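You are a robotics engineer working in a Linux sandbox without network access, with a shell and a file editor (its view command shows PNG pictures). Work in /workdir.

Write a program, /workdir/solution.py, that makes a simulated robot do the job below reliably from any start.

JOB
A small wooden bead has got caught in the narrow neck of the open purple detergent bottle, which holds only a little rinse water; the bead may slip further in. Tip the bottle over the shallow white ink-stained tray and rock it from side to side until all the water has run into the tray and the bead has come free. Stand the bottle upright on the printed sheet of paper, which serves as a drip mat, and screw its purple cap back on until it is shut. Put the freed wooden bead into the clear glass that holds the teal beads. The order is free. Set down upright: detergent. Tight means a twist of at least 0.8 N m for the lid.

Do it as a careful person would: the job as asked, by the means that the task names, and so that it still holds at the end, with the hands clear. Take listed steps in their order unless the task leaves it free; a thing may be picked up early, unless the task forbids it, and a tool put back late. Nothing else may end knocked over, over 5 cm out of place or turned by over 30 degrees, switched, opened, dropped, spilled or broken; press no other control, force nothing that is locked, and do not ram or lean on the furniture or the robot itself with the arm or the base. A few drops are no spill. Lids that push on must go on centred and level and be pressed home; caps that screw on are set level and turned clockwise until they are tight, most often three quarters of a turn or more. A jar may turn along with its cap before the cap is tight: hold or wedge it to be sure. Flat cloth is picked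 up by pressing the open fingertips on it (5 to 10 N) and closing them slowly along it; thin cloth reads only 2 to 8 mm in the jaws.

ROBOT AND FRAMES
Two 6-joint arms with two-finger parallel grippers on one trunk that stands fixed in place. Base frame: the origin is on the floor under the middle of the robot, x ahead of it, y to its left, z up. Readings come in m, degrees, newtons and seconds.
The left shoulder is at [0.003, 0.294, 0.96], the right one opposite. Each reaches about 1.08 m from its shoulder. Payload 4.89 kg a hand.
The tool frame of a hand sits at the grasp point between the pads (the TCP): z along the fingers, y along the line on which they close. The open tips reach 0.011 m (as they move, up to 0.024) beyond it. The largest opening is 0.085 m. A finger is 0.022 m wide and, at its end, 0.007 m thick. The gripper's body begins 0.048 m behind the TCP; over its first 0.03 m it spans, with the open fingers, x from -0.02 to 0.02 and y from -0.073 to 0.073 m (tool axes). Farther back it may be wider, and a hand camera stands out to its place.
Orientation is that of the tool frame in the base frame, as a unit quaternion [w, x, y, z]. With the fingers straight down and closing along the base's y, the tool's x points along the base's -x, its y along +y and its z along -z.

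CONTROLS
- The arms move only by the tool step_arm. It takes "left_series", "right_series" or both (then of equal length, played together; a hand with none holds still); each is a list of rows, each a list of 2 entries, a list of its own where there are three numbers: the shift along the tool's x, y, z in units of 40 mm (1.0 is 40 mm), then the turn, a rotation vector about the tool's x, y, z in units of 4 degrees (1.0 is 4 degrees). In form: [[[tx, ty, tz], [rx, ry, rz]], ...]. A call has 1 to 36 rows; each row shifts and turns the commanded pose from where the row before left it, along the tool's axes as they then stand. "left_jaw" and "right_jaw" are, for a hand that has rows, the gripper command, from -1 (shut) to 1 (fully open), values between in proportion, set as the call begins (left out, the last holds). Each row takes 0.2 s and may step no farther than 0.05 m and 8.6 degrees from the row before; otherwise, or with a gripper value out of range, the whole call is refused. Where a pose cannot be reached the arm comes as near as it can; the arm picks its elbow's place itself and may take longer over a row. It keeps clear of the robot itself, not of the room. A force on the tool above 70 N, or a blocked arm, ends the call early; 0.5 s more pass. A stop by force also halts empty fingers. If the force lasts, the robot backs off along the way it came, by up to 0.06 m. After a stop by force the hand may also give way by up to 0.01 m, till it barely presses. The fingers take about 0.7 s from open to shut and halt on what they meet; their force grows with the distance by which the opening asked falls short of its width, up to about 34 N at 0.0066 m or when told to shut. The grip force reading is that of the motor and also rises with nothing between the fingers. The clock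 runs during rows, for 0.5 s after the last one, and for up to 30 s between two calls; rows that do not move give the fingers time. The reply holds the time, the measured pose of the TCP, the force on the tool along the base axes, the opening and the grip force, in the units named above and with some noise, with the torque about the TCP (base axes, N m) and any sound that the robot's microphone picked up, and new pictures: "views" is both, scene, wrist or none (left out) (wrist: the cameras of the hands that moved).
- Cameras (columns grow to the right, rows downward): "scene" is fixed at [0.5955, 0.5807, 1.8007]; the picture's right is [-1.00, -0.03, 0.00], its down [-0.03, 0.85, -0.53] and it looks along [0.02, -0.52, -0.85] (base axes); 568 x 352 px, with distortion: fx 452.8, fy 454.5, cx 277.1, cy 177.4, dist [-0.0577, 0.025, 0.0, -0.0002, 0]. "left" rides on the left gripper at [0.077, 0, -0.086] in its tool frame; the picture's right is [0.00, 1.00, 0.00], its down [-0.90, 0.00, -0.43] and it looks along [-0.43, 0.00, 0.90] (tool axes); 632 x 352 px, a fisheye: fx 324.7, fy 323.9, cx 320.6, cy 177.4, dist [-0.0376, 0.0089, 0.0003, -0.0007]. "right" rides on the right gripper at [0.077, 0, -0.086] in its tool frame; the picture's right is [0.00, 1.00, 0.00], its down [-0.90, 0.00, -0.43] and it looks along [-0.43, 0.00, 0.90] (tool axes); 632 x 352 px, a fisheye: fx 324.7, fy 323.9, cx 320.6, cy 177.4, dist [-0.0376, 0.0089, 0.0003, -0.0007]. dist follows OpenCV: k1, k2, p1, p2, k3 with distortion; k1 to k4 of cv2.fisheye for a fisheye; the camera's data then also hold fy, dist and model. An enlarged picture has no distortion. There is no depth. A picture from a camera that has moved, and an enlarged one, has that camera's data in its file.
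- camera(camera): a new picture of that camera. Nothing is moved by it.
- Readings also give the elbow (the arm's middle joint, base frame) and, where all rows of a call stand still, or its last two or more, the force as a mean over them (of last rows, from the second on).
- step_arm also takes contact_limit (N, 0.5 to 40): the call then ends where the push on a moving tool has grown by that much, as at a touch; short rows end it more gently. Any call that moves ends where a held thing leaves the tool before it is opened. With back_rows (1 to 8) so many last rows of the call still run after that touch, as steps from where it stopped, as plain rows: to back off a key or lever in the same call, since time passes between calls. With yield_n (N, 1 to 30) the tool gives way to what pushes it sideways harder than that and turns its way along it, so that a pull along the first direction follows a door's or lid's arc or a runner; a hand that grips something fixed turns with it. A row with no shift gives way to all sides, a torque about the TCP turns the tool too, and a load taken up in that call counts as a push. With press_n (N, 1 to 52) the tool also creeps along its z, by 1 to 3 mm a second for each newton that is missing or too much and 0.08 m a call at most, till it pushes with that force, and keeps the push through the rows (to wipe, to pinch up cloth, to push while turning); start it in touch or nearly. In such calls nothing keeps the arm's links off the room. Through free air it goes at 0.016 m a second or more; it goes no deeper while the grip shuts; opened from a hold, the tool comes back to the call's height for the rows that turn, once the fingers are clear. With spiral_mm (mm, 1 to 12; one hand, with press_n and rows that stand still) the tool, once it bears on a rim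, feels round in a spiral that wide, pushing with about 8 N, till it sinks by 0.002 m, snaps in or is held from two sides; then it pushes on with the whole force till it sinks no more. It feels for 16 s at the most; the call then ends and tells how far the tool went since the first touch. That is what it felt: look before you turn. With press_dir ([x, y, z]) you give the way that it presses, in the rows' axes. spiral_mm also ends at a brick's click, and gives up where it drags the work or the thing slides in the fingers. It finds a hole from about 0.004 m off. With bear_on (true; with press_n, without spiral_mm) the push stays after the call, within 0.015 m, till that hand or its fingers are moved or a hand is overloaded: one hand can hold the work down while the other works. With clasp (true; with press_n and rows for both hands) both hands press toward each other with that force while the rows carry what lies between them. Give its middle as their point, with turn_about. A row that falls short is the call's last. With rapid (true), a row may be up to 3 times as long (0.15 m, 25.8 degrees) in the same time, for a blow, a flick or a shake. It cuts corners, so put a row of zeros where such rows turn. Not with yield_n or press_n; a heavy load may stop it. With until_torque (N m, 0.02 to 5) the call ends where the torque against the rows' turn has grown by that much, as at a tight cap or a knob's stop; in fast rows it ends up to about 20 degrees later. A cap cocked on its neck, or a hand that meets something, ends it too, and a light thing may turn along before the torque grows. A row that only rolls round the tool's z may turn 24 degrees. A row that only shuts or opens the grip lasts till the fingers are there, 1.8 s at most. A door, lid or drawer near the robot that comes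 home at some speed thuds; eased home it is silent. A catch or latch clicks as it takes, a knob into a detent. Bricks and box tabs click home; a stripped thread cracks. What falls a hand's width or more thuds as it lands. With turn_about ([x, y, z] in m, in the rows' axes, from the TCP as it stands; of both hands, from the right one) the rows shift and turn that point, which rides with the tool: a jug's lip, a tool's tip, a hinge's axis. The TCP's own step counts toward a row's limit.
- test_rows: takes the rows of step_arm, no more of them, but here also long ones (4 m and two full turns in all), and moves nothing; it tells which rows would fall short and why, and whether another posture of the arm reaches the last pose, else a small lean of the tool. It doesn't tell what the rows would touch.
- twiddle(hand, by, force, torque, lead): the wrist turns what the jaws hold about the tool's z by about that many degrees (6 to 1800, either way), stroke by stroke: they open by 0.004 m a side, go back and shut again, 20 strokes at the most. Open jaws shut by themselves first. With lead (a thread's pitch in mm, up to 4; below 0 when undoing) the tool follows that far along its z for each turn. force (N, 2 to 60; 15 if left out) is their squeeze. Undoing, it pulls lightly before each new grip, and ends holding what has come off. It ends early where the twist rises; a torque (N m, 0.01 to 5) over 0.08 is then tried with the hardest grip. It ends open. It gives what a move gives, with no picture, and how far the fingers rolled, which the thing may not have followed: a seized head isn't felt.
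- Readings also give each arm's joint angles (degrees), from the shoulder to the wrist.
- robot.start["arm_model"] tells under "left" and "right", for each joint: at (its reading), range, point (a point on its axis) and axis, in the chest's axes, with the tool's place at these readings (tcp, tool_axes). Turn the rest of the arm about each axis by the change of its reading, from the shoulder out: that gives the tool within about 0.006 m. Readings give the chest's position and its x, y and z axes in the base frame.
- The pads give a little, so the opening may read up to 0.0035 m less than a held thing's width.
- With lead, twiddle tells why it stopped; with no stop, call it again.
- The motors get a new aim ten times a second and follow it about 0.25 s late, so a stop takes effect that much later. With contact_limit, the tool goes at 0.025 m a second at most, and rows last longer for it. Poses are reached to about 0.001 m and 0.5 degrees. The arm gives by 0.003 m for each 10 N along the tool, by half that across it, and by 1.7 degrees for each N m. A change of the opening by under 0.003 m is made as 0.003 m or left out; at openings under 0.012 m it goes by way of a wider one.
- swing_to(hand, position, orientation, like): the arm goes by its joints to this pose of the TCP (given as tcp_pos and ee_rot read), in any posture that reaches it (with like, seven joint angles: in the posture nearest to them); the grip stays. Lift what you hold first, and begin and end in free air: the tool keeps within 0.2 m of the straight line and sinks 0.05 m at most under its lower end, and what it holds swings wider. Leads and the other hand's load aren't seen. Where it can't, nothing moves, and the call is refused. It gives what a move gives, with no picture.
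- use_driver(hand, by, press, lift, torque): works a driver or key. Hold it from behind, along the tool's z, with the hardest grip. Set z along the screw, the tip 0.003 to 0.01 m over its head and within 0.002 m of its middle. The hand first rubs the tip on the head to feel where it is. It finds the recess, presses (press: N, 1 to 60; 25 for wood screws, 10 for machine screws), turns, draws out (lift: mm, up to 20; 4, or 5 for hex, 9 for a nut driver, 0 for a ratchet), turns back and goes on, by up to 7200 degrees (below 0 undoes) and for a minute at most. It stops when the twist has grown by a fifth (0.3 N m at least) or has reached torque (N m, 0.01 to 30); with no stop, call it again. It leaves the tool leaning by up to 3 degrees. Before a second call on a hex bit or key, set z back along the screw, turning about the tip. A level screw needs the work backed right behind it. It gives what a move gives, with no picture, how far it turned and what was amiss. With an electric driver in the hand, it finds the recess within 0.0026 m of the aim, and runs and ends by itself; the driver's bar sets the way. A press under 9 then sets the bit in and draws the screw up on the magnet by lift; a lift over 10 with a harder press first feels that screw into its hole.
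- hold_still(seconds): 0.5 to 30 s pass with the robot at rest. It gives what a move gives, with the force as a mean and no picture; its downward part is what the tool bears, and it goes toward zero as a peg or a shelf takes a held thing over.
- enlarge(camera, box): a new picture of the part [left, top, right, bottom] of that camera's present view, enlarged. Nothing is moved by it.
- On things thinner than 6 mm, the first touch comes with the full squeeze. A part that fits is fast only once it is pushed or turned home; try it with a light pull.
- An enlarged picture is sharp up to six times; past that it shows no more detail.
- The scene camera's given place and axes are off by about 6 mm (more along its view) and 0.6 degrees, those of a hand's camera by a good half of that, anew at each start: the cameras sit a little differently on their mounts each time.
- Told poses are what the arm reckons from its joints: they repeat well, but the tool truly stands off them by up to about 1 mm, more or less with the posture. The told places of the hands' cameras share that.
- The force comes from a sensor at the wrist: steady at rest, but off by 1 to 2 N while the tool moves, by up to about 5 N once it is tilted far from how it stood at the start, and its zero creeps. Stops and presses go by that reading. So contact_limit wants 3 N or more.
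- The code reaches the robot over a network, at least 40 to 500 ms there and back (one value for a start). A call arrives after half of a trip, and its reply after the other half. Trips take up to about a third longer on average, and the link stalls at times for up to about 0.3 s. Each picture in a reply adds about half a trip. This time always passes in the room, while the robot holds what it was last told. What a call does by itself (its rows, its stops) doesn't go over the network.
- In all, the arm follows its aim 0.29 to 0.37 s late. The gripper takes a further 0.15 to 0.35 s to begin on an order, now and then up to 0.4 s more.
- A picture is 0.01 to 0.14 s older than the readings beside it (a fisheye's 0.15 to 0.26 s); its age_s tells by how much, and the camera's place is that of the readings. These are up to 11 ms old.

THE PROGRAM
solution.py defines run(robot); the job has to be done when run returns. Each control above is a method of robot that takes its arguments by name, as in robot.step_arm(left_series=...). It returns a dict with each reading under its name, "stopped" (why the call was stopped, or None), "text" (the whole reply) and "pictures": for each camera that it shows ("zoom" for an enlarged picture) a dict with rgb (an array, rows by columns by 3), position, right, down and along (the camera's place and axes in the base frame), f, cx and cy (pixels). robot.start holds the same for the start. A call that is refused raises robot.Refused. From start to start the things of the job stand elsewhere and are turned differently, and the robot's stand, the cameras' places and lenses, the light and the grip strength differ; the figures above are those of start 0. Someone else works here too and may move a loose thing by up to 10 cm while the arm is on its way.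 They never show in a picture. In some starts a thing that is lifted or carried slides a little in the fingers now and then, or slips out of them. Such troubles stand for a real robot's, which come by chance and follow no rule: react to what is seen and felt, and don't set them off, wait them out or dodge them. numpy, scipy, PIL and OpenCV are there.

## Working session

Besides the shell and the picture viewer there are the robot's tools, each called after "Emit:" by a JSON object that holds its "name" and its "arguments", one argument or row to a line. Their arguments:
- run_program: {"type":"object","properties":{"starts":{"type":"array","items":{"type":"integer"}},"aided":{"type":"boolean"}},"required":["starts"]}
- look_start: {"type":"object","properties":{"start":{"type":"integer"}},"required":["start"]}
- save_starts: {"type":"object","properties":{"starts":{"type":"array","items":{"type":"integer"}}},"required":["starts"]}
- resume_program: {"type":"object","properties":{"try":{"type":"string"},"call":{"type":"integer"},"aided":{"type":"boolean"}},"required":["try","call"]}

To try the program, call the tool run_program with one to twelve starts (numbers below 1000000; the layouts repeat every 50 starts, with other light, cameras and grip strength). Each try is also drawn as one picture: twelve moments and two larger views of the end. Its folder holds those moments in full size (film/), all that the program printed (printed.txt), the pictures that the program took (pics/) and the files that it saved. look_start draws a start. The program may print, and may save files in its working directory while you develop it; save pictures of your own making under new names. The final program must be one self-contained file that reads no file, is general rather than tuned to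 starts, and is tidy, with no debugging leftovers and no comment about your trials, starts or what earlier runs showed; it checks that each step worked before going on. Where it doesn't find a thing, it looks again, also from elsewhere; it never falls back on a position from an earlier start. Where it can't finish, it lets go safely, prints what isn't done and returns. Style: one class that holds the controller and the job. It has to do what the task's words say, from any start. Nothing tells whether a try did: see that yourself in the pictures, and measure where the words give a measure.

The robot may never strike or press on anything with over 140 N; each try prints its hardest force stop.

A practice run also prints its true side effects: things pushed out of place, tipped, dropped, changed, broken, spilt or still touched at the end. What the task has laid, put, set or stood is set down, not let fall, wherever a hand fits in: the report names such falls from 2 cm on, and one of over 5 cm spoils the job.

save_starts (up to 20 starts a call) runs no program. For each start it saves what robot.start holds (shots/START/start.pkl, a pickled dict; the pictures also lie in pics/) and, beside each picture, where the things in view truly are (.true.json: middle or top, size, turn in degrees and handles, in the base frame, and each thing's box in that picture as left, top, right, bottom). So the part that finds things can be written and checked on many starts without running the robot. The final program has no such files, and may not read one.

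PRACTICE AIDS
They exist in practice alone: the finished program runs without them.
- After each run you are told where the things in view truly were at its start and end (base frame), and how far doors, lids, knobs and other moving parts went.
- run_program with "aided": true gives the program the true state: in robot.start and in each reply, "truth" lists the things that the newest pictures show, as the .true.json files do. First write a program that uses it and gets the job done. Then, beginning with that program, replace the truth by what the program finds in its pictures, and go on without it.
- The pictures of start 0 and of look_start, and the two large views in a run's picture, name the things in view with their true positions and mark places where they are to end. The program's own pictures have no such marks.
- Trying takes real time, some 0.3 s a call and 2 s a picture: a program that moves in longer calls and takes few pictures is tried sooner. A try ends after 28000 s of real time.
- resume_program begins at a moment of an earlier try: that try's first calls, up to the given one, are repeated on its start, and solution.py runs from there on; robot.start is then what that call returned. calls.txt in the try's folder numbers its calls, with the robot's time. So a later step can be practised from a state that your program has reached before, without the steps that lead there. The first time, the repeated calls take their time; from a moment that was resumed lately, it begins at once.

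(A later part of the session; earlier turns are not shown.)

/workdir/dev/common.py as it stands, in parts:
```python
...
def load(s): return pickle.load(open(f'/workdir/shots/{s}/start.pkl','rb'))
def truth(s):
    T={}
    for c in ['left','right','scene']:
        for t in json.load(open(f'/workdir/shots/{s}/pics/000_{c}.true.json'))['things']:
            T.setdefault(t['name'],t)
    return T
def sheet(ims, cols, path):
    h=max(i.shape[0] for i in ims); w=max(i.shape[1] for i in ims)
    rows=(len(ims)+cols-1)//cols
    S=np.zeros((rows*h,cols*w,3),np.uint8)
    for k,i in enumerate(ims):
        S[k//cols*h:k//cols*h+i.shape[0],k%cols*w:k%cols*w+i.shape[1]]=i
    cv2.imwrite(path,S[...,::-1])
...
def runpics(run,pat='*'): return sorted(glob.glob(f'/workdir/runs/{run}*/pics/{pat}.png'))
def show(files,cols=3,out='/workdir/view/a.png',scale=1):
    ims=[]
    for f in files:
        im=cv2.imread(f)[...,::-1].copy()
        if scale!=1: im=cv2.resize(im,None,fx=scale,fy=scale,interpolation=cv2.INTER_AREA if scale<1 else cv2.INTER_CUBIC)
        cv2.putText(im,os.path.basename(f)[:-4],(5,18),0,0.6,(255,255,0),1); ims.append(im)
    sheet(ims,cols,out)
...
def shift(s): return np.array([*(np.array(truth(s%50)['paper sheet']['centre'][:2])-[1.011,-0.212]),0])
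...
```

Emit:
{"name": "resume_program", "arguments": {
  "try": "runs/006_start5",
  "call": 67,
  "aided": true
}}

```text
start 5: the program ran to its end; ended at 153 s after 24 calls; force stops 0; side effects: detergent is still touched; picture: runs/013_start5/film.png
truly, at the start (base frame, m): laundry detergent middle [0.849, 0.108, 0.881], turned -162.0 degrees; mixing tray middle [0.58, 0.132, 0.748], turned 100.0 degrees; paper sheet middle [1.011, -0.212, 0.74], its own corners [[0.835, -0.222, 0.74], [0.977, -0.385, 0.74], [1.187, -0.202, 0.74], [1.046, -0.039, 0.74]], 100% lying open; wooden bead middle [0.859, 0.111, 0.99], turned 108.0 degrees; bead jar middle [0.585, 0.4, 0.786], turned -40.0 degrees
truly, at the end (base frame, m): laundry detergent middle [0.91, -0.13, 0.983], turned -162.0 degrees; mixing tray middle [0.58, 0.132, 0.748], turned 100.0 degrees; paper sheet middle [1.011, -0.212, 0.74], its own corners [[0.835, -0.222, 0.74], [0.977, -0.385, 0.74], [1.187, -0.202, 0.74], [1.046, -0.039, 0.74]], 100% lying open; wooden bead middle [0.592, 0.387, 0.767], turned -174.0 degrees; bead jar middle [0.585, 0.4, 0.786], turned -40.0 degrees; lid middle [0.686, -0.021, 0.76], turned -45.0 degrees; keepsake box lid middle [0.82, 0.594, 0.828], turned -42.0 degrees; keepsake box middle [0.82, 0.594, 0.79], turned -42.0 degrees; cassette tape middle [0.297, 0.608, 0.765], turned -33.0 degrees
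a [0.5898, 0.1589, 0.9522] [-0.3, 0.0, 0.1] 0.0853 [0.59, 0.158, 0.753] [0.585, 0.4, 0.786] [0.58, 0.132, 0.748]
b [0.5896, 0.1578, 0.8232] [-0.1, 0.0, 0.4] 0.0387 [0.59, 0.158, 0.753] [0.585, 0.4, 0.786] [0.58, 0.132, 0.748]
  text: ['stopped in row 21 (left hand): the force on the tool changed']
touch [0.5901, 0.1574, 0.7665] [0.0, 0.1, 1.2] 0.0387 [0.59, 0.158, 0.752] [0.585, 0.4, 0.786] [0.58, 0.131, 0.748]
closed [0.5889, 0.1582, 0.7715] [0.0, -0.2, -0.5] 0.0192 [0.589, 0.158, 0.753] [0.585, 0.4, 0.786] [0.58, 0.132, 0.748]
over jar [0.5838, 0.3999, 0.9394] [0.2, -0.6, -0.1] 0.0192 [0.584, 0.4, 0.921] [0.585, 0.4, 0.786] [0.58, 0.132, 0.748]
mouth [0.5858, 0.3996, 0.8656] [0.0, -0.3, 0.5] 0.0192 [0.586, 0.4, 0.847] [0.585, 0.4, 0.786] [0.58, 0.132, 0.748]
  text: ['stopped in row 21 (left hand): the force on the tool changed']
in [0.5862, 0.3994, 0.8118] [0.4, -0.4, 1.7] 0.0192 [0.586, 0.4, 0.793] [0.585, 0.4, 0.786] [0.58, 0.132, 0.748]
open [0.5864, 0.3996, 0.8178] [-0.3, -0.1, -0.4] 0.0257 [0.592, 0.387, 0.767] [0.585, 0.4, 0.786] [0.58, 0.132, 0.748]
out [0.5851, 0.3999, 0.92] [-0.3, 0.0, -0.3] 0.0257 [0.592, 0.387, 0.767] [0.585, 0.4, 0.786] [0.58, 0.132, 0.748]
```

```bash
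cd /workdir/dev; python3 -c "
from common import *
f=runpics('013','*left')[1:]+runpics('013','*zoom'); show(f[:2]+f[3:],3,scale=0.85)"
```

```text
(no output)
```

View /workdir/view/a.png

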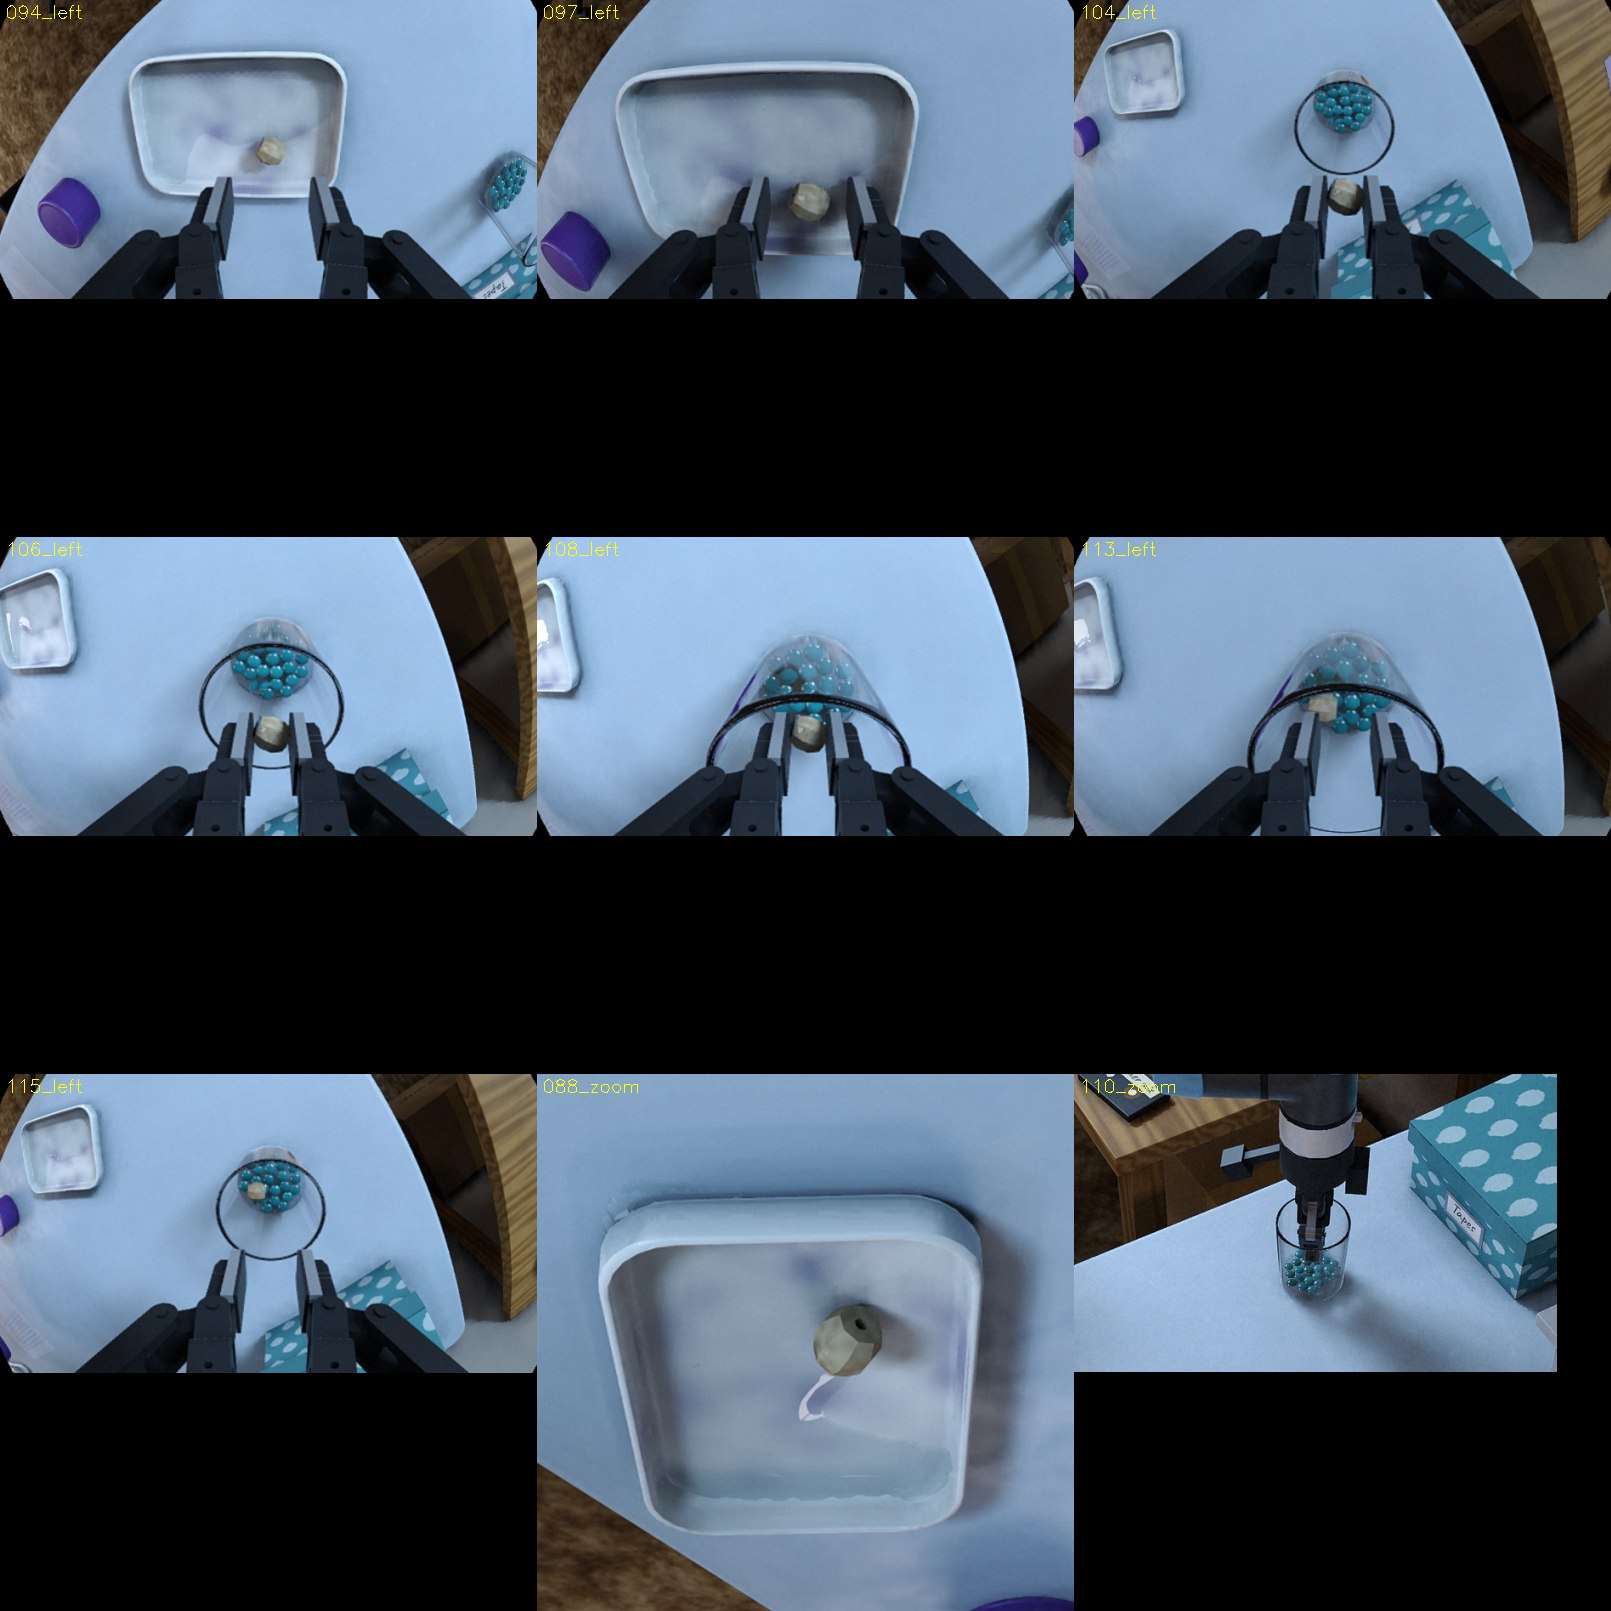

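```bash
cd /workdir; ls; ls dev; cat dev/lib.py
```

```text
dev
pics
runs
shots
solution.py
start0
view
common.py
e1.py
e10.py
e2.py
e3.py
e4.py
e5.py
e6.py
e7.py
e8.py
e9.py
furn.py
lib.py
prof.py
t1.py
tri.py
import numpy as np, cv2, json, pickle
from scipy.spatial.transform import Rotation as Rot
UP=np.array([0,0,1.0])
def unit(v):
    v=np.asarray(v,float); return v/np.linalg.norm(v)
def rot(axis,deg): return Rot.from_rotvec(unit(axis)*np.radians(deg)).as_matrix()
def heading(deg): return np.array([np.cos(np.radians(deg)),np.sin(np.radians(deg)),0])
def frame(z,x):
    z=unit(z); x=unit(np.asarray(x,float)-z*np.dot(x,z)); return np.stack([x,np.cross(z,x),z],1)
def quat(R):
    x,y,z,w=Rot.from_matrix(R).as_quat(); return [float(w),float(x),float(y),float(z)]
MIR=np.diag([1,-1,1.0])
BASE=np.array([0.06,-0.42,0.96]); A2,A3,D4,D5,D6=0.425,0.392,0.134,0.1,0.242
LO=np.array([-170,-95,2,-66,-170,-175]); HI=np.array([170,112,164,273,170,175])
def ik(hand,p,R,branch=1):
    p=np.asarray(p,float)
    if hand=='left': p=MIR@p; R=MIR@R@MIR
    z=R[:,2]; W=p-D6*z-BASE
    d=np.hypot(W[0],W[1])
    if d<D4: return None
    q1=np.arctan2(W[1],W[0])-np.arcsin(D4/d)
    er=np.array([np.cos(q1),np.sin(q1),0]); el=np.array([-er[1],er[0],0])
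    q5=branch*np.arccos(np.clip(z@el,-1,1))
    if abs(np.sin(q5))<1e-4: return None
    a=np.cross(z,el)/np.sin(q5)
    phi=np.arctan2(-a[2],a@er)
    C=W-D5*a; r,h=C@er,C[2]
    c=(r*r+h*h-A2*A2-A3*A3)/(2*A2*A3)
    if abs(c)>1: return None
    q3=np.arccos(c); q2=np.arctan2(r,h)-np.arctan2(A3*np.sin(q3),A2+A3*c)
    q4=(np.degrees(q2+q3-phi)+76.5)%360-76.5
    x=R[:,0]; q6=np.arctan2(np.cross(-a,x)@z,-a@x)
    return np.array([*np.degrees([q1,q2,q3]),q4,*np.degrees([q5,q6])])
def project(p,P):
    P=np.asarray(P,float); d=P-np.asarray(p['position'])
    x=d@np.asarray(p['right']); y=d@np.asarray(p['down']); z=d@np.asarray(p['along'])
    k=p.get('dist'); m=p.get('model'); fy=p.get('fy',p['f'])
    if m=='fisheye':
        r=np.hypot(x,y)+1e-12; t=np.arctan2(r,z); t2=t*t
        s=t*(1+t2*(k[0]+t2*(k[1]+t2*(k[2]+t2*k[3]))))/r
        u,v=x*s,y*s
    else:
        z=np.where(z>1e-3,z,1e-3)
        u,v=x/z,y/z
        if m=='radial':
            r2=np.minimum(u*u+v*v,2); s=1+r2*(k[0]+r2*(k[1]+r2*k[4]))
            u,v=u*s+2*k[2]*u*v+k[3]*(r2+2*u*u),v*s+k[2]*(r2+2*v*v)+2*k[3]*u*v
    return np.stack([p['cx']+p['f']*u,p['cy']+fy*v],-1)
CAM=np.array([0.077,0,-0.086]); CAMR=np.stack([[0,1,0],[-0.9026,0,-0.4305],[-0.4305,0,0.9026]],1)
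def look_pose(eye,target,down):
    al=unit(np.asarray(target)-eye); dn=unit(np.asarray(down,float)-al*np.dot(down,al))
    R=np.stack([np.cross(dn,al),dn,al],1)@CAMR.T
    return np.asarray(eye)-R@CAM,R
class X:
    n=110
    def __init__(s,robot):
        s.r=robot; s.last=robot.start; s.truth={}; s.take(robot.start)
    def take(s,o):
        if 'left_tcp_pos' in o: s.last=o
        t=o.get('truth')
        if t:
            for k in (t['things'] if isinstance(t,dict) else t): s.truth[k['name']]=k
        ex=[l for l in o['text'].split('\n') if not l.startswith(('left_','right_','chest','t:','taken','left joints allow','right joints allow')) and 'of its own' not in l]
        if ex: print('  text:',[e[:s.n] for e in ex])
        return o
    def pose(s,h):
        w,x,y,z=s.last[h+'_ee_rot']; return np.array(s.last[h+'_tcp_pos']),Rot.from_quat([x,y,z,w]).as_matrix()
    def q(s,h): return np.delete(s.last[h+'_joint angles'],2)
    def rows(s,p,R,path,step=0.04,turn=7):
        out=[]
        for p1,R1 in path:
            rv=Rot.from_matrix(R.T@R1).as_rotvec(); n=max(1,int(np.ceil(max(np.linalg.norm(p1-p)/step,np.degrees(np.linalg.norm(rv))/turn))))
            d=(p1-p)/n; dR=Rot.from_rotvec(rv/n).as_matrix()
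            for i in range(n):
                out.append([(R.T@d/0.04).tolist(),(np.degrees(rv/n)/4).tolist()]); R=R@dR
            p=np.array(p1)
        return out
    def follow(s,h,path,step=0.04,turn=7,jaw=None,**kw):
        rows=s.rows(*s.pose(h),path,step,turn)
        for i in range(0,len(rows),36):
            a={h+'_series':rows[i:i+36],**kw}
            if jaw is not None: a[h+'_jaw']=jaw
            o=s.take(s.r.step_arm(**a))
            if o['stopped']: break
        return o
    def go(s,h,p,R=None,**kw):
        return s.follow(h,[(np.asarray(p,float),s.pose(h)[1] if R is None else R)],**kw)
    def jaw(s,h,w,n=5):
        return s.take(s.r.step_arm(**{h+'_series':[[[0,0,0],[0,0,0]]]*n,h+'_jaw':float(np.clip(w/0.085*2-1,-1,1))}))
    def swing(s,h,p,R,branch=1):
        q=ik(h,p,R,branch); a={}
        if q is not None: a['like']=np.insert(q,2,0).tolist()
        o=s.take(s.r.swing_to(hand=h,position=[float(v) for v in p],orientation=quat(R),**a))
        print('swing',h,None if q is None else q.round(),s.q(h)); return o
    def cam(s,c): return s.take(s.r.camera(camera=c))['pictures'][c]
    def zoom(s,c,box): return s.take(s.r.enlarge(camera=c,box=[int(v) for v in box]))['pictures']['zoom']
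    def rep(s,h,tag=''):
        o=s.last; print(tag,'t',o['t'],o[h+'_tcp_pos'],'F',o[h+'_force'],'M',o[h+'_moment'],'w',o[h+'_grip_width'],o[h+'_gripper_force'],'q',s.q(h))
def hull_points():
    t=np.linspace(0,2*np.pi,24,endpoint=False); out=[]
    for z,a,b,n in [(0,.0825,.046,3.5),(.1,.0825,.046,3.5),(.19,.0825,.046,3.5),(.222,.036,.034,2),(.25,.025,.025,2)]:
        x=a*np.sign(np.cos(t))*np.abs(np.cos(t))**(2/n); y=b*np.sign(np.sin(t))*np.abs(np.sin(t))**(2/n)
        if z==.19: x=np.minimum(x,0.025)
        out.append(np.stack([x,y,np.full_like(x,z)],1))
    return np.concatenate(out+[[[0.078,0,0.2]]])
HULL=hull_points(); MOUTH=np.array([0,0,0.25])
```

```bash
cd /workdir; cat dev/common.py; cat dev/e10.py; ls shots/0 shots/0/pics; cat shots/0/pics/000_scene.true.json
```

```text
import pickle, json, numpy as np, cv2
def load(s): return pickle.load(open(f'/workdir/shots/{s}/start.pkl','rb'))
def truth(s):
    T={}
    for c in ['left','right','scene']:
        for t in json.load(open(f'/workdir/shots/{s}/pics/000_{c}.true.json'))['things']:
            T.setdefault(t['name'],t)
    return T
def sheet(ims, cols, path):
    h=max(i.shape[0] for i in ims); w=max(i.shape[1] for i in ims)
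    rows=(len(ims)+cols-1)//cols
    S=np.zeros((rows*h,cols*w,3),np.uint8)
    for k,i in enumerate(ims):
        S[k//cols*h:k//cols*h+i.shape[0],k%cols*w:k%cols*w+i.shape[1]]=i
    cv2.imwrite(path,S[...,::-1])
def project(p,P):
    P=np.asarray(P,float); d=P-np.asarray(p['position'])
    x=d@np.asarray(p['right']); y=d@np.asarray(p['down']); z=d@np.asarray(p['along'])
    k=p.get('dist'); m=p.get('model'); fy=p.get('fy',p['f'])
    if m=='fisheye':
        r=np.hypot(x,y)+1e-12; t=np.arctan2(r,z); t2=t*t
        s=t*(1+t2*(k[0]+t2*(k[1]+t2*(k[2]+t2*k[3]))))/r
        u,v=x*s,y*s
    else:
        z=np.where(z>1e-3,z,1e-3)
        u,v=x/z,y/z
        if m=='radial':
            r2=np.minimum(u*u+v*v,2); s=1+r2*(k[0]+r2*(k[1]+r2*k[4]))
            u,v=u*s+2*k[2]*u*v+k[3]*(r2+2*u*u),v*s+k[2]*(r2+2*v*v)+2*k[3]*u*v
    return np.stack([p['cx']+p['f']*u,p['cy']+fy*v],-1)
def ortho(p,z,x0,x1,y0,y1,res):
    xs=np.arange(x1,x0,-res); ys=np.arange(y1,y0,-res)
    X,Y=np.meshgrid(xs,ys,indexing='ij')
    uv=project(p,np.stack([X,Y,np.full_like(X,z)],-1)).astype(np.float32)
    im=cv2.remap(p['rgb'],uv[...,0],uv[...,1],cv2.INTER_LINEAR)
    h,w=p['rgb'].shape[:2]
    ok=(uv[...,0]>=0)&(uv[...,0]<w-1)&(uv[...,1]>=0)&(uv[...,1]<h-1)
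    return im,ok
import glob,os
def pic(path):
    p=json.load(open(path[:-4]+'.json')); p['rgb']=cv2.imread(path)[...,::-1].copy(); return p
def runpics(run,pat='*'): return sorted(glob.glob(f'/workdir/runs/{run}*/pics/{pat}.png'))
def show(files,cols=3,out='/workdir/view/a.png',scale=1):
    ims=[]
    for f in files:
        im=cv2.imread(f)[...,::-1].copy()
        if scale!=1: im=cv2.resize(im,None,fx=scale,fy=scale,interpolation=cv2.INTER_AREA if scale<1 else cv2.INTER_CUBIC)
        cv2.putText(im,os.path.basename(f)[:-4],(5,18),0,0.6,(255,255,0),1); ims.append(im)
    sheet(ims,cols,out)
def deskview(p,z,u0=-0.05,u1=1.25,v0=0.35,v1=1.2,res=0.0025):
    U,V=np.meshgrid(np.arange(u0,u1,res),np.arange(v1,v0,-res)); r=np.sqrt(.5)
    P=np.stack([(U+V)*r,(V-U)*r,np.full_like(U,z)],-1); uv=project(p,P).astype(np.float32)
    im=cv2.remap(p['rgb'],uv[...,0],uv[...,1],cv2.INTER_LINEAR)
    return im
def shift(s): return np.array([*(np.array(truth(s%50)['paper sheet']['centre'][:2])-[1.011,-0.212]),0])
def inroom(p,s):
    p=dict(p); p['position']=np.array(p['position'])-shift(s); return p
def run(robot):
    x=X(robot); x.n=60
    bead=np.array([0.59,0.158,0.753]); jar=np.array([0.585,0.4,0.74])
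    def st(tag):
        x.cam('left'); print(tag,x.last['left_tcp_pos'],x.last['left_force'],x.last['left_grip_width'],x.truth['wooden bead']['centre'],x.truth['bead jar']['centre'],x.truth['mixing tray']['centre'])
    x.go('right',[0.85,-0.15,1.0])
    R=frame(-UP,heading(190))
    x.go('left',bead+[0,0,0.2],R); st('a')
    x.go('left',bead+[0,0,0.07],R,jaw=-0.1); st('b')
    x.go('left',bead+[0,0,0.005],R,step=0.003,contact_limit=4); st('touch'); z=x.pose('left')[0][2]
    x.go('left',[*bead[:2],z+0.005],R); x.jaw('left',0); st('closed')
    x.go('left',bead+[0,0,0.15],R,step=0.02); x.go('left',jar+[0,0,0.2],R,step=0.02); st('over jar')
    x.go('left',jar+[0,0,0.125],R,step=0.02); st('mouth')
    x.go('left',jar+[0,0,0.035],R,step=0.003,contact_limit=4); st('in'); 
    p=x.cam('scene'); uv=project(p,jar+[0,0,0.1]); x.zoom('scene',[uv[0]-50,uv[1]-40,uv[0]+50,uv[1]+40])
    P=x.pose('left')[0]; x.go('left',P+[0,0,0.006],R); x.jaw('left',0.026); st('open')
    x.go('left',jar+[0,0,0.18],R,step=0.01); st('out')
shots/0:
pics
start.pkl

shots/0/pics:
000_left.json
000_left.png
000_left.true.json
000_right.json
000_right.png
000_right.true.json
000_scene.json
000_scene.png
000_scene.true.json
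{"time_s": 0.0, "things": [{"name": "laundry detergent", "centre": [0.942, 0.075, 0.881], "size": [0.165, 0.092, 0.283], "yaw": 33.0, "tilt": 0, "foot_top_z": [0.74, 1.023], "handles": [[0.998, 0.112, 0.903]], "box": [94, 166, 179, 253]}, {"name": "mixing tray", "centre": [0.811, 0.227, 0.748], "size": [0.14, 0.1, 0.016], "yaw": -144.0, "tilt": 0, "foot_top_z": [0.74, 0.756], "box": [156, 259, 223, 320]}, {"name": "paper sheet", "centre": [1.082, -0.283, 0.74], "corners": [[1.116, -0.11, 0.74], [0.906, -0.293, 0.74], [1.047, -0.456, 0.74], [1.258, -0.273, 0.74]], "top_z": 0.741, "own_corners": [[0.906, -0.293, 0.74], [1.047, -0.456, 0.74], [1.258, -0.273, 0.74], [1.116, -0.11, 0.74]], "lies_open": 1.0, "box": [67, 78, 183, 167]}, {"name": "wooden bead", "centre": [0.933, 0.069, 0.99], "size": [0.018, 0.017, 0.016], "yaw": -57.0, "tilt": 0, "foot_top_z": [0.982, 0.998], "box": [120, 171, 130, 180]}, {"name": "bead jar", "centre": [0.484, 0.202, 0.786], "size": [0.08, 0.078, 0.092], "yaw": 44.0, "tilt": 0, "foot_top_z": [0.74, 0.832], "box": [313, 255, 349, 299]}]}
```

View /workdir/start0/pics/000_scene.png

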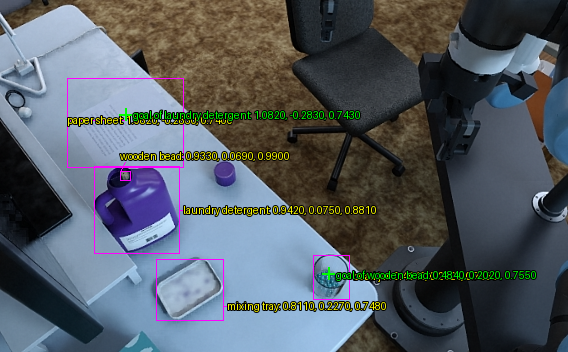

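```bash
cd /workdir/dev; cat > t2.py <<'E'
from common import *
ims=[]
for s in range(0,12):
    st=load(s); ims.append(st['pictures']['scene']['rgb'])
sheet(ims,3,'/workdir/view/a.png')
for s in range(40):
    T=truth(s); sh=shift(s)
    def g(n):
        if n not in T: return '      -      '
        c=T[n]['centre']; return '%.2f %5.2f'%(c[0],c[1])+(' %4d'%T[n]['yaw'] if n in('laundry detergent','mixing tray') else '')
    print(s,'sh',sh[:2].round(2),'| B',g('laundry detergent'),'| T',g('mixing tray'),'| G',g('bead jar'),'| C',g('lid'))
E
python3 t2.py; nproc; free -g; python3 -c "import cv2,scipy,numpy;print(cv2.__version__,scipy.__version__,numpy.__version__)"
```

```text
0 sh [ 0.07 -0.07] | B 0.94  0.07   33 | T 0.81  0.23 -144 | G 0.48  0.20 | C       -      
1 sh [0.04 0.04] | B 0.83  0.13  161 | T 0.59  0.24   89 | G 0.64  0.43 | C       -      
2 sh [0. 0.] | B 0.84  0.01  -42 | T 0.74  0.15   31 | G 0.55  0.44 | C       -      
3 sh [0. 0.] | B 0.90  0.01  -26 | T 0.73  0.18  -39 | G 0.57  0.12 | C       -      
4 sh [ 0.04 -0.04] | B 0.90  0.04  152 | T 0.65  0.09   61 | G 0.69  0.34 | C       -      
5 sh [0. 0.] | B 0.85  0.11 -162 | T 0.58  0.13  100 | G 0.58  0.40 | C       -      
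6 sh [0. 0.] | B 0.81  0.00  143 | T 0.69  0.15  129 | G 0.62  0.40 | C       -      
7 sh [0.04 0.04] | B 0.88 -0.01   45 | T 0.75  0.38   -8 | G 0.55  0.31 | C       -      
8 sh [0.07 0.  ] | B 0.91 -0.07 -121 | T 0.84  0.28   66 | G 0.56  0.24 | C       -      
9 sh [0. 0.] | B 0.85  0.08  172 | T 0.67  0.35 -160 | G 0.44  0.38 | C       -      
10 sh [0.07 0.  ] | B 0.88 -0.10 -108 | T 0.73  0.13  132 | G 0.56  0.24 | C       -      
11 sh [0. 0.] | B 0.91  0.04  121 | T 0.52  0.19  116 | G 0.49  0.39 | C       -      
12 sh [0. 0.] | B 0.86  0.04   74 | T 0.64  0.42  137 | G 0.48  0.38 | C       -      
13 sh [0.07 0.  ] | B 0.98  0.08   33 | T 0.82  0.17 -143 | G 0.74  0.35 | C       -      
14 sh [0. 0.] | B 0.83  0.07  153 | T 0.45  0.26   24 | G 0.59  0.34 | C       -      
15 sh [0. 0.] | B 0.83 -0.12   49 | T 0.67  0.22  174 | G 0.44  0.19 | C       -      
16 sh [0. 0.] | B 0.80 -0.12  110 | T 0.73  0.14  127 | G 0.65  0.33 | C       -      
17 sh [0. 0.] | B 0.85 -0.12 -134 | T 0.67  0.37 -100 | G 0.46  0.41 | C       -      
18 sh [0. 0.] | B 0.93  0.07 -126 | T 0.58  0.11 -165 | G 0.47  0.26 | C 0.69 -0.02
19 sh [0. 0.] | B 0.97  0.04   27 | T 0.68  0.22  -63 | G 0.49  0.29 | C       -      
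20 sh [0. 0.] | B 0.91  0.10   87 | T 0.57  0.12 -128 | G 0.61  0.35 | C       -      
21 sh [0. 0.] | B 0.83 -0.08  -97 | T 0.84  0.19  -71 | G 0.58  0.38 | C       -      
22 sh [0.04 0.04] | B 0.83  0.17 -146 | T 0.56  0.17  -18 | G 0.57  0.48 | C       -      
23 sh [ 0.04 -0.04] | B 0.98  0.03   49 | T 0.72  0.28  111 | G 0.54  0.36 | C       -      
24 sh [0. 0.] | B 0.97  0.06  -58 | T 0.75  0.19   79 | G 0.49  0.44 | C       -      
25 sh [0. 0.] | B 0.92  0.02   26 | T 0.50  0.32 -139 | G 0.58  0.48 | C       -      
26 sh [0. 0.] | B 0.84  0.08  -14 | T 0.68  0.22   39 | G 0.54  0.27 | C       -      
27 sh [0. 0.] | B 0.92  0.06  -72 | T 0.62  0.39 -108 | G 0.52  0.25 | C       -      
28 sh [0. 0.] | B 0.91  0.05 -139 | T 0.51  0.24 -152 | G 0.72  0.32 | C       -      
29 sh [0.04 0.04] | B 0.95  0.17  -55 | T 0.68  0.45  154 | G 0.50  0.28 | C       -      
30 sh [0. 0.] | B 0.83  0.05  149 | T 0.68  0.21  149 | G 0.53  0.15 | C       -      
31 sh [0. 0.] | B 0.83  0.15  -92 | T 0.54  0.14  -85 | G 0.46  0.26 | C       -      
32 sh [ 0.04 -0.04] | B 0.83 -0.15  -90 | T 0.70  0.12  -34 | G 0.63  0.42 | C       -      
33 sh [ 0.04 -0.04] | B 0.94 -0.03   17 | T 0.74  0.29 -163 | G 0.43  0.33 | C       -      
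34 sh [0. 0.] | B 0.83 -0.05 -163 | T 0.63  0.09 -114 | G 0.69  0.26 | C       -      
35 sh [ 0.04 -0.04] | B 0.89 -0.10  -58 | T 0.73  0.28  135 | G 0.53  0.26 | C       -      
36 sh [0. 0.] | B 0.94  0.03 -119 | T 0.72  0.33  101 | G 0.36  0.32 | C       -      
37 sh [0. 0.] | B 0.82 -0.05   23 | T 0.69  0.37 -163 | G 0.53  0.26 | C       -      
38 sh [0. 0.] | B 0.90 -0.01  158 | T 0.64  0.08   50 | G 0.53  0.26 | C       -      
39 sh [0. 0.] | B 0.93  0.06   26 | T 0.76  0.25  158 | G 0.52  0.27 | C       -      
2
               total        used        free      shared  buff/cache   available
Mem:               3           0           3           0           0           3
Swap:              0           0           0
4.12.0 1.16.1 2.3.5
```

View /workdir/view/a.png

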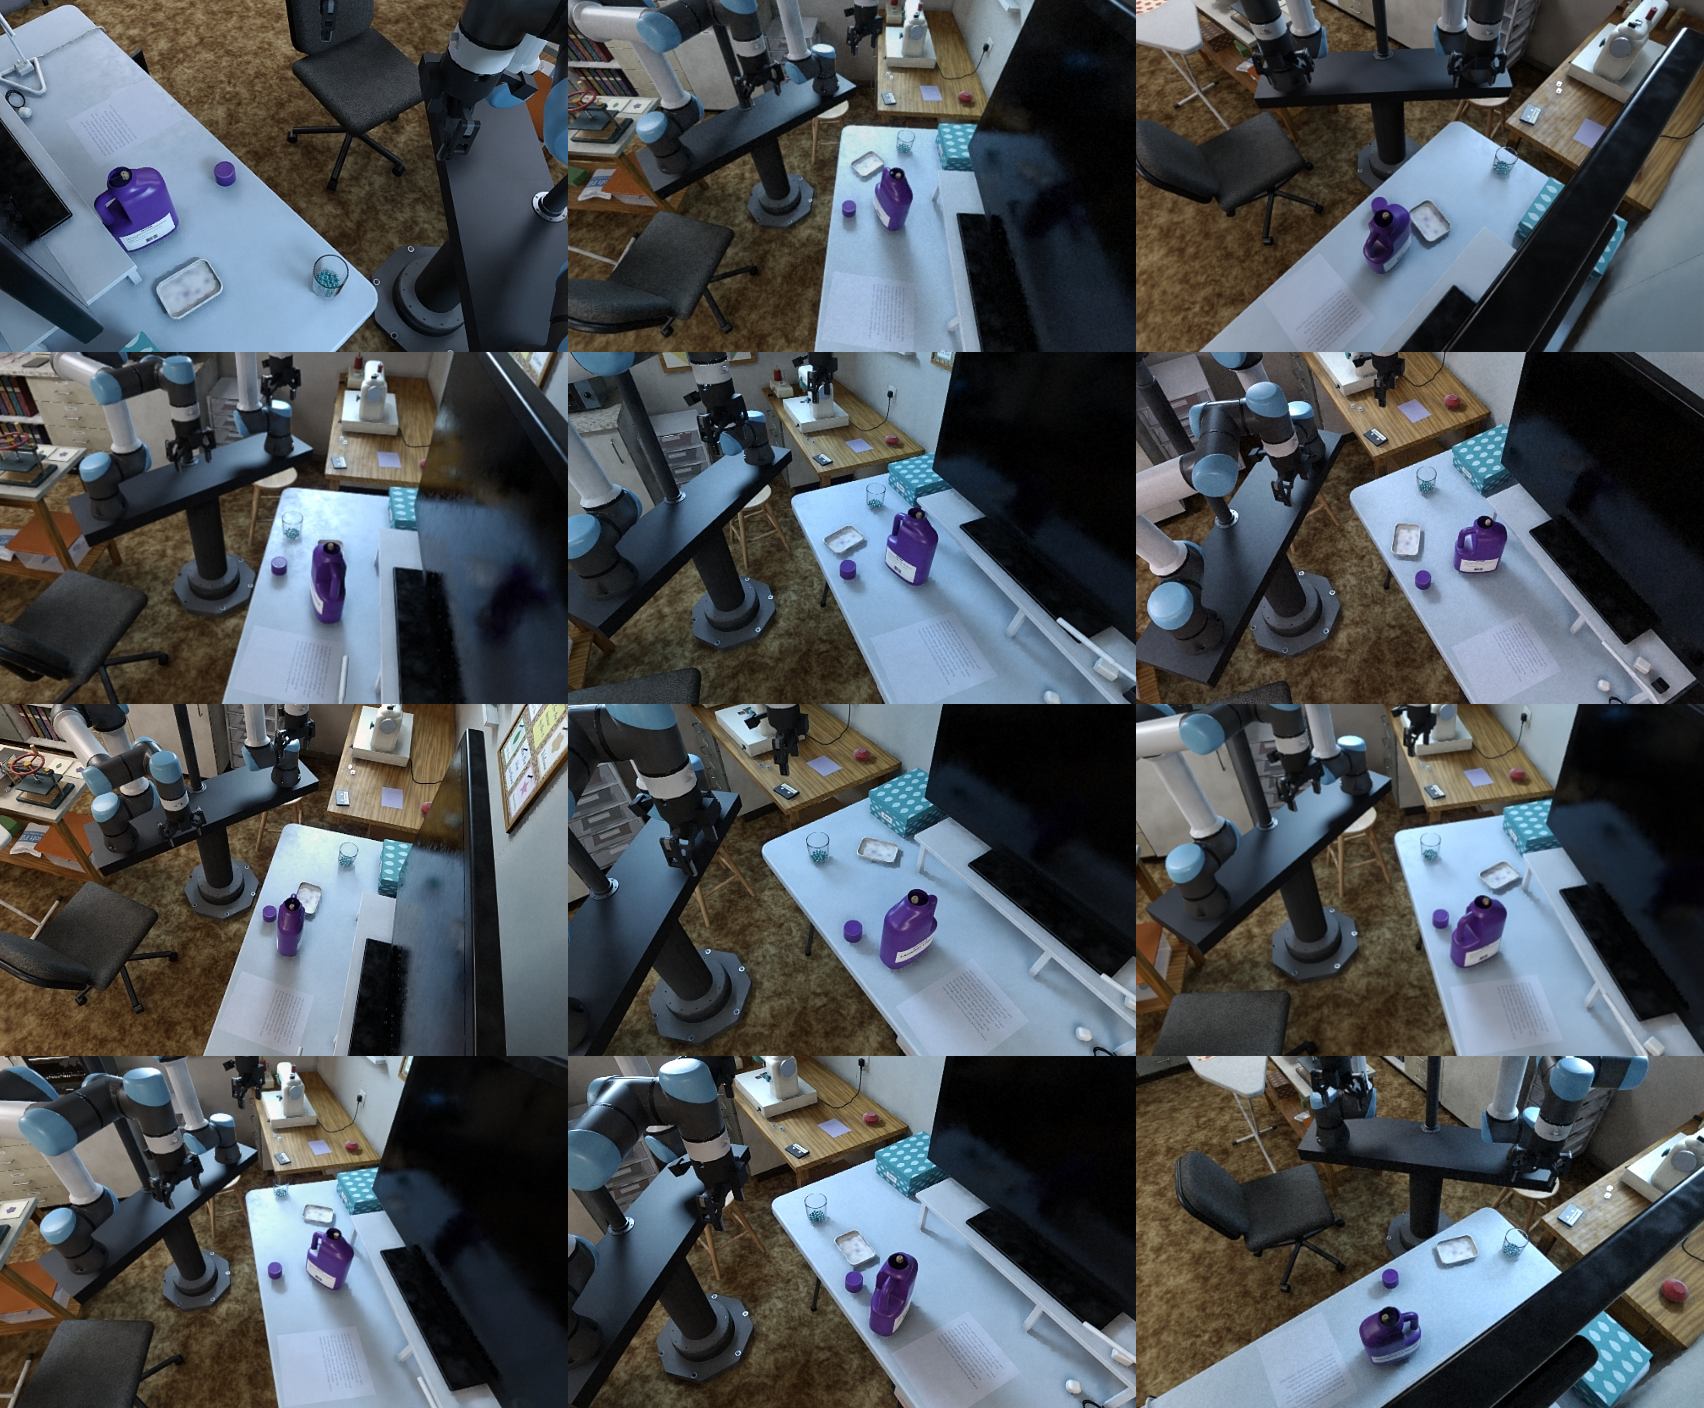

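```bash
cd /workdir/dev; cat tri.py | head -30; cat > t2.py <<'E'
from common import *
ims=[]
for s,c in [(2,'scene'),(11,'scene'),(6,'scene'),(5,'right')]:
    im=load(s)['pictures'][c]['rgb']
    im=cv2.resize(im[:, :400],None,fx=2,fy=2) if c=='scene' else cv2.resize(im[:,232:],None,fx=2,fy=2)
    im=(255*(im/255.)**0.7).astype(np.uint8)
    ims.append(im)
sheet(ims,2,'/workdir/view/a.png')
E
python3 t2.py
```

```text
from common import *
from scipy.optimize import least_squares
ps=[inroom(load(4)['pictures']['scene'],4),inroom(load(6)['pictures']['scene'],6),inroom(pic('/workdir/runs/012_start0/pics/032_left.png'),0),inroom(pic('/workdir/runs/004_start5/pics/008_left.png'),5)]
def tri(name,obs):
    r=least_squares(lambda P:np.concatenate([project(ps[i],P)-np.array(uv)/1.35 for i,uv in obs]),[0.9,0.3,0.85])
    x,y,z=r.x; print(name,'u %.3f v %.3f z %.3f'%((x-y)*.7071,(x+y)*.7071,z),r.fun.round(1))
tri('riser FL',[(1,(490,253)),(3,(649,184)),(2,(432,200))])
tri('riser BL',[(3,(795,232)),(2,(430,278))])
tri('monitor BL',[(2,(510,303)),(3,(832,237)),(0,(497,158))])
tri('leg foot',[(3,(603,76)),(2,(410,130))])
tri('box FR',[(0,(461,212)),(3,(780,110))])
```

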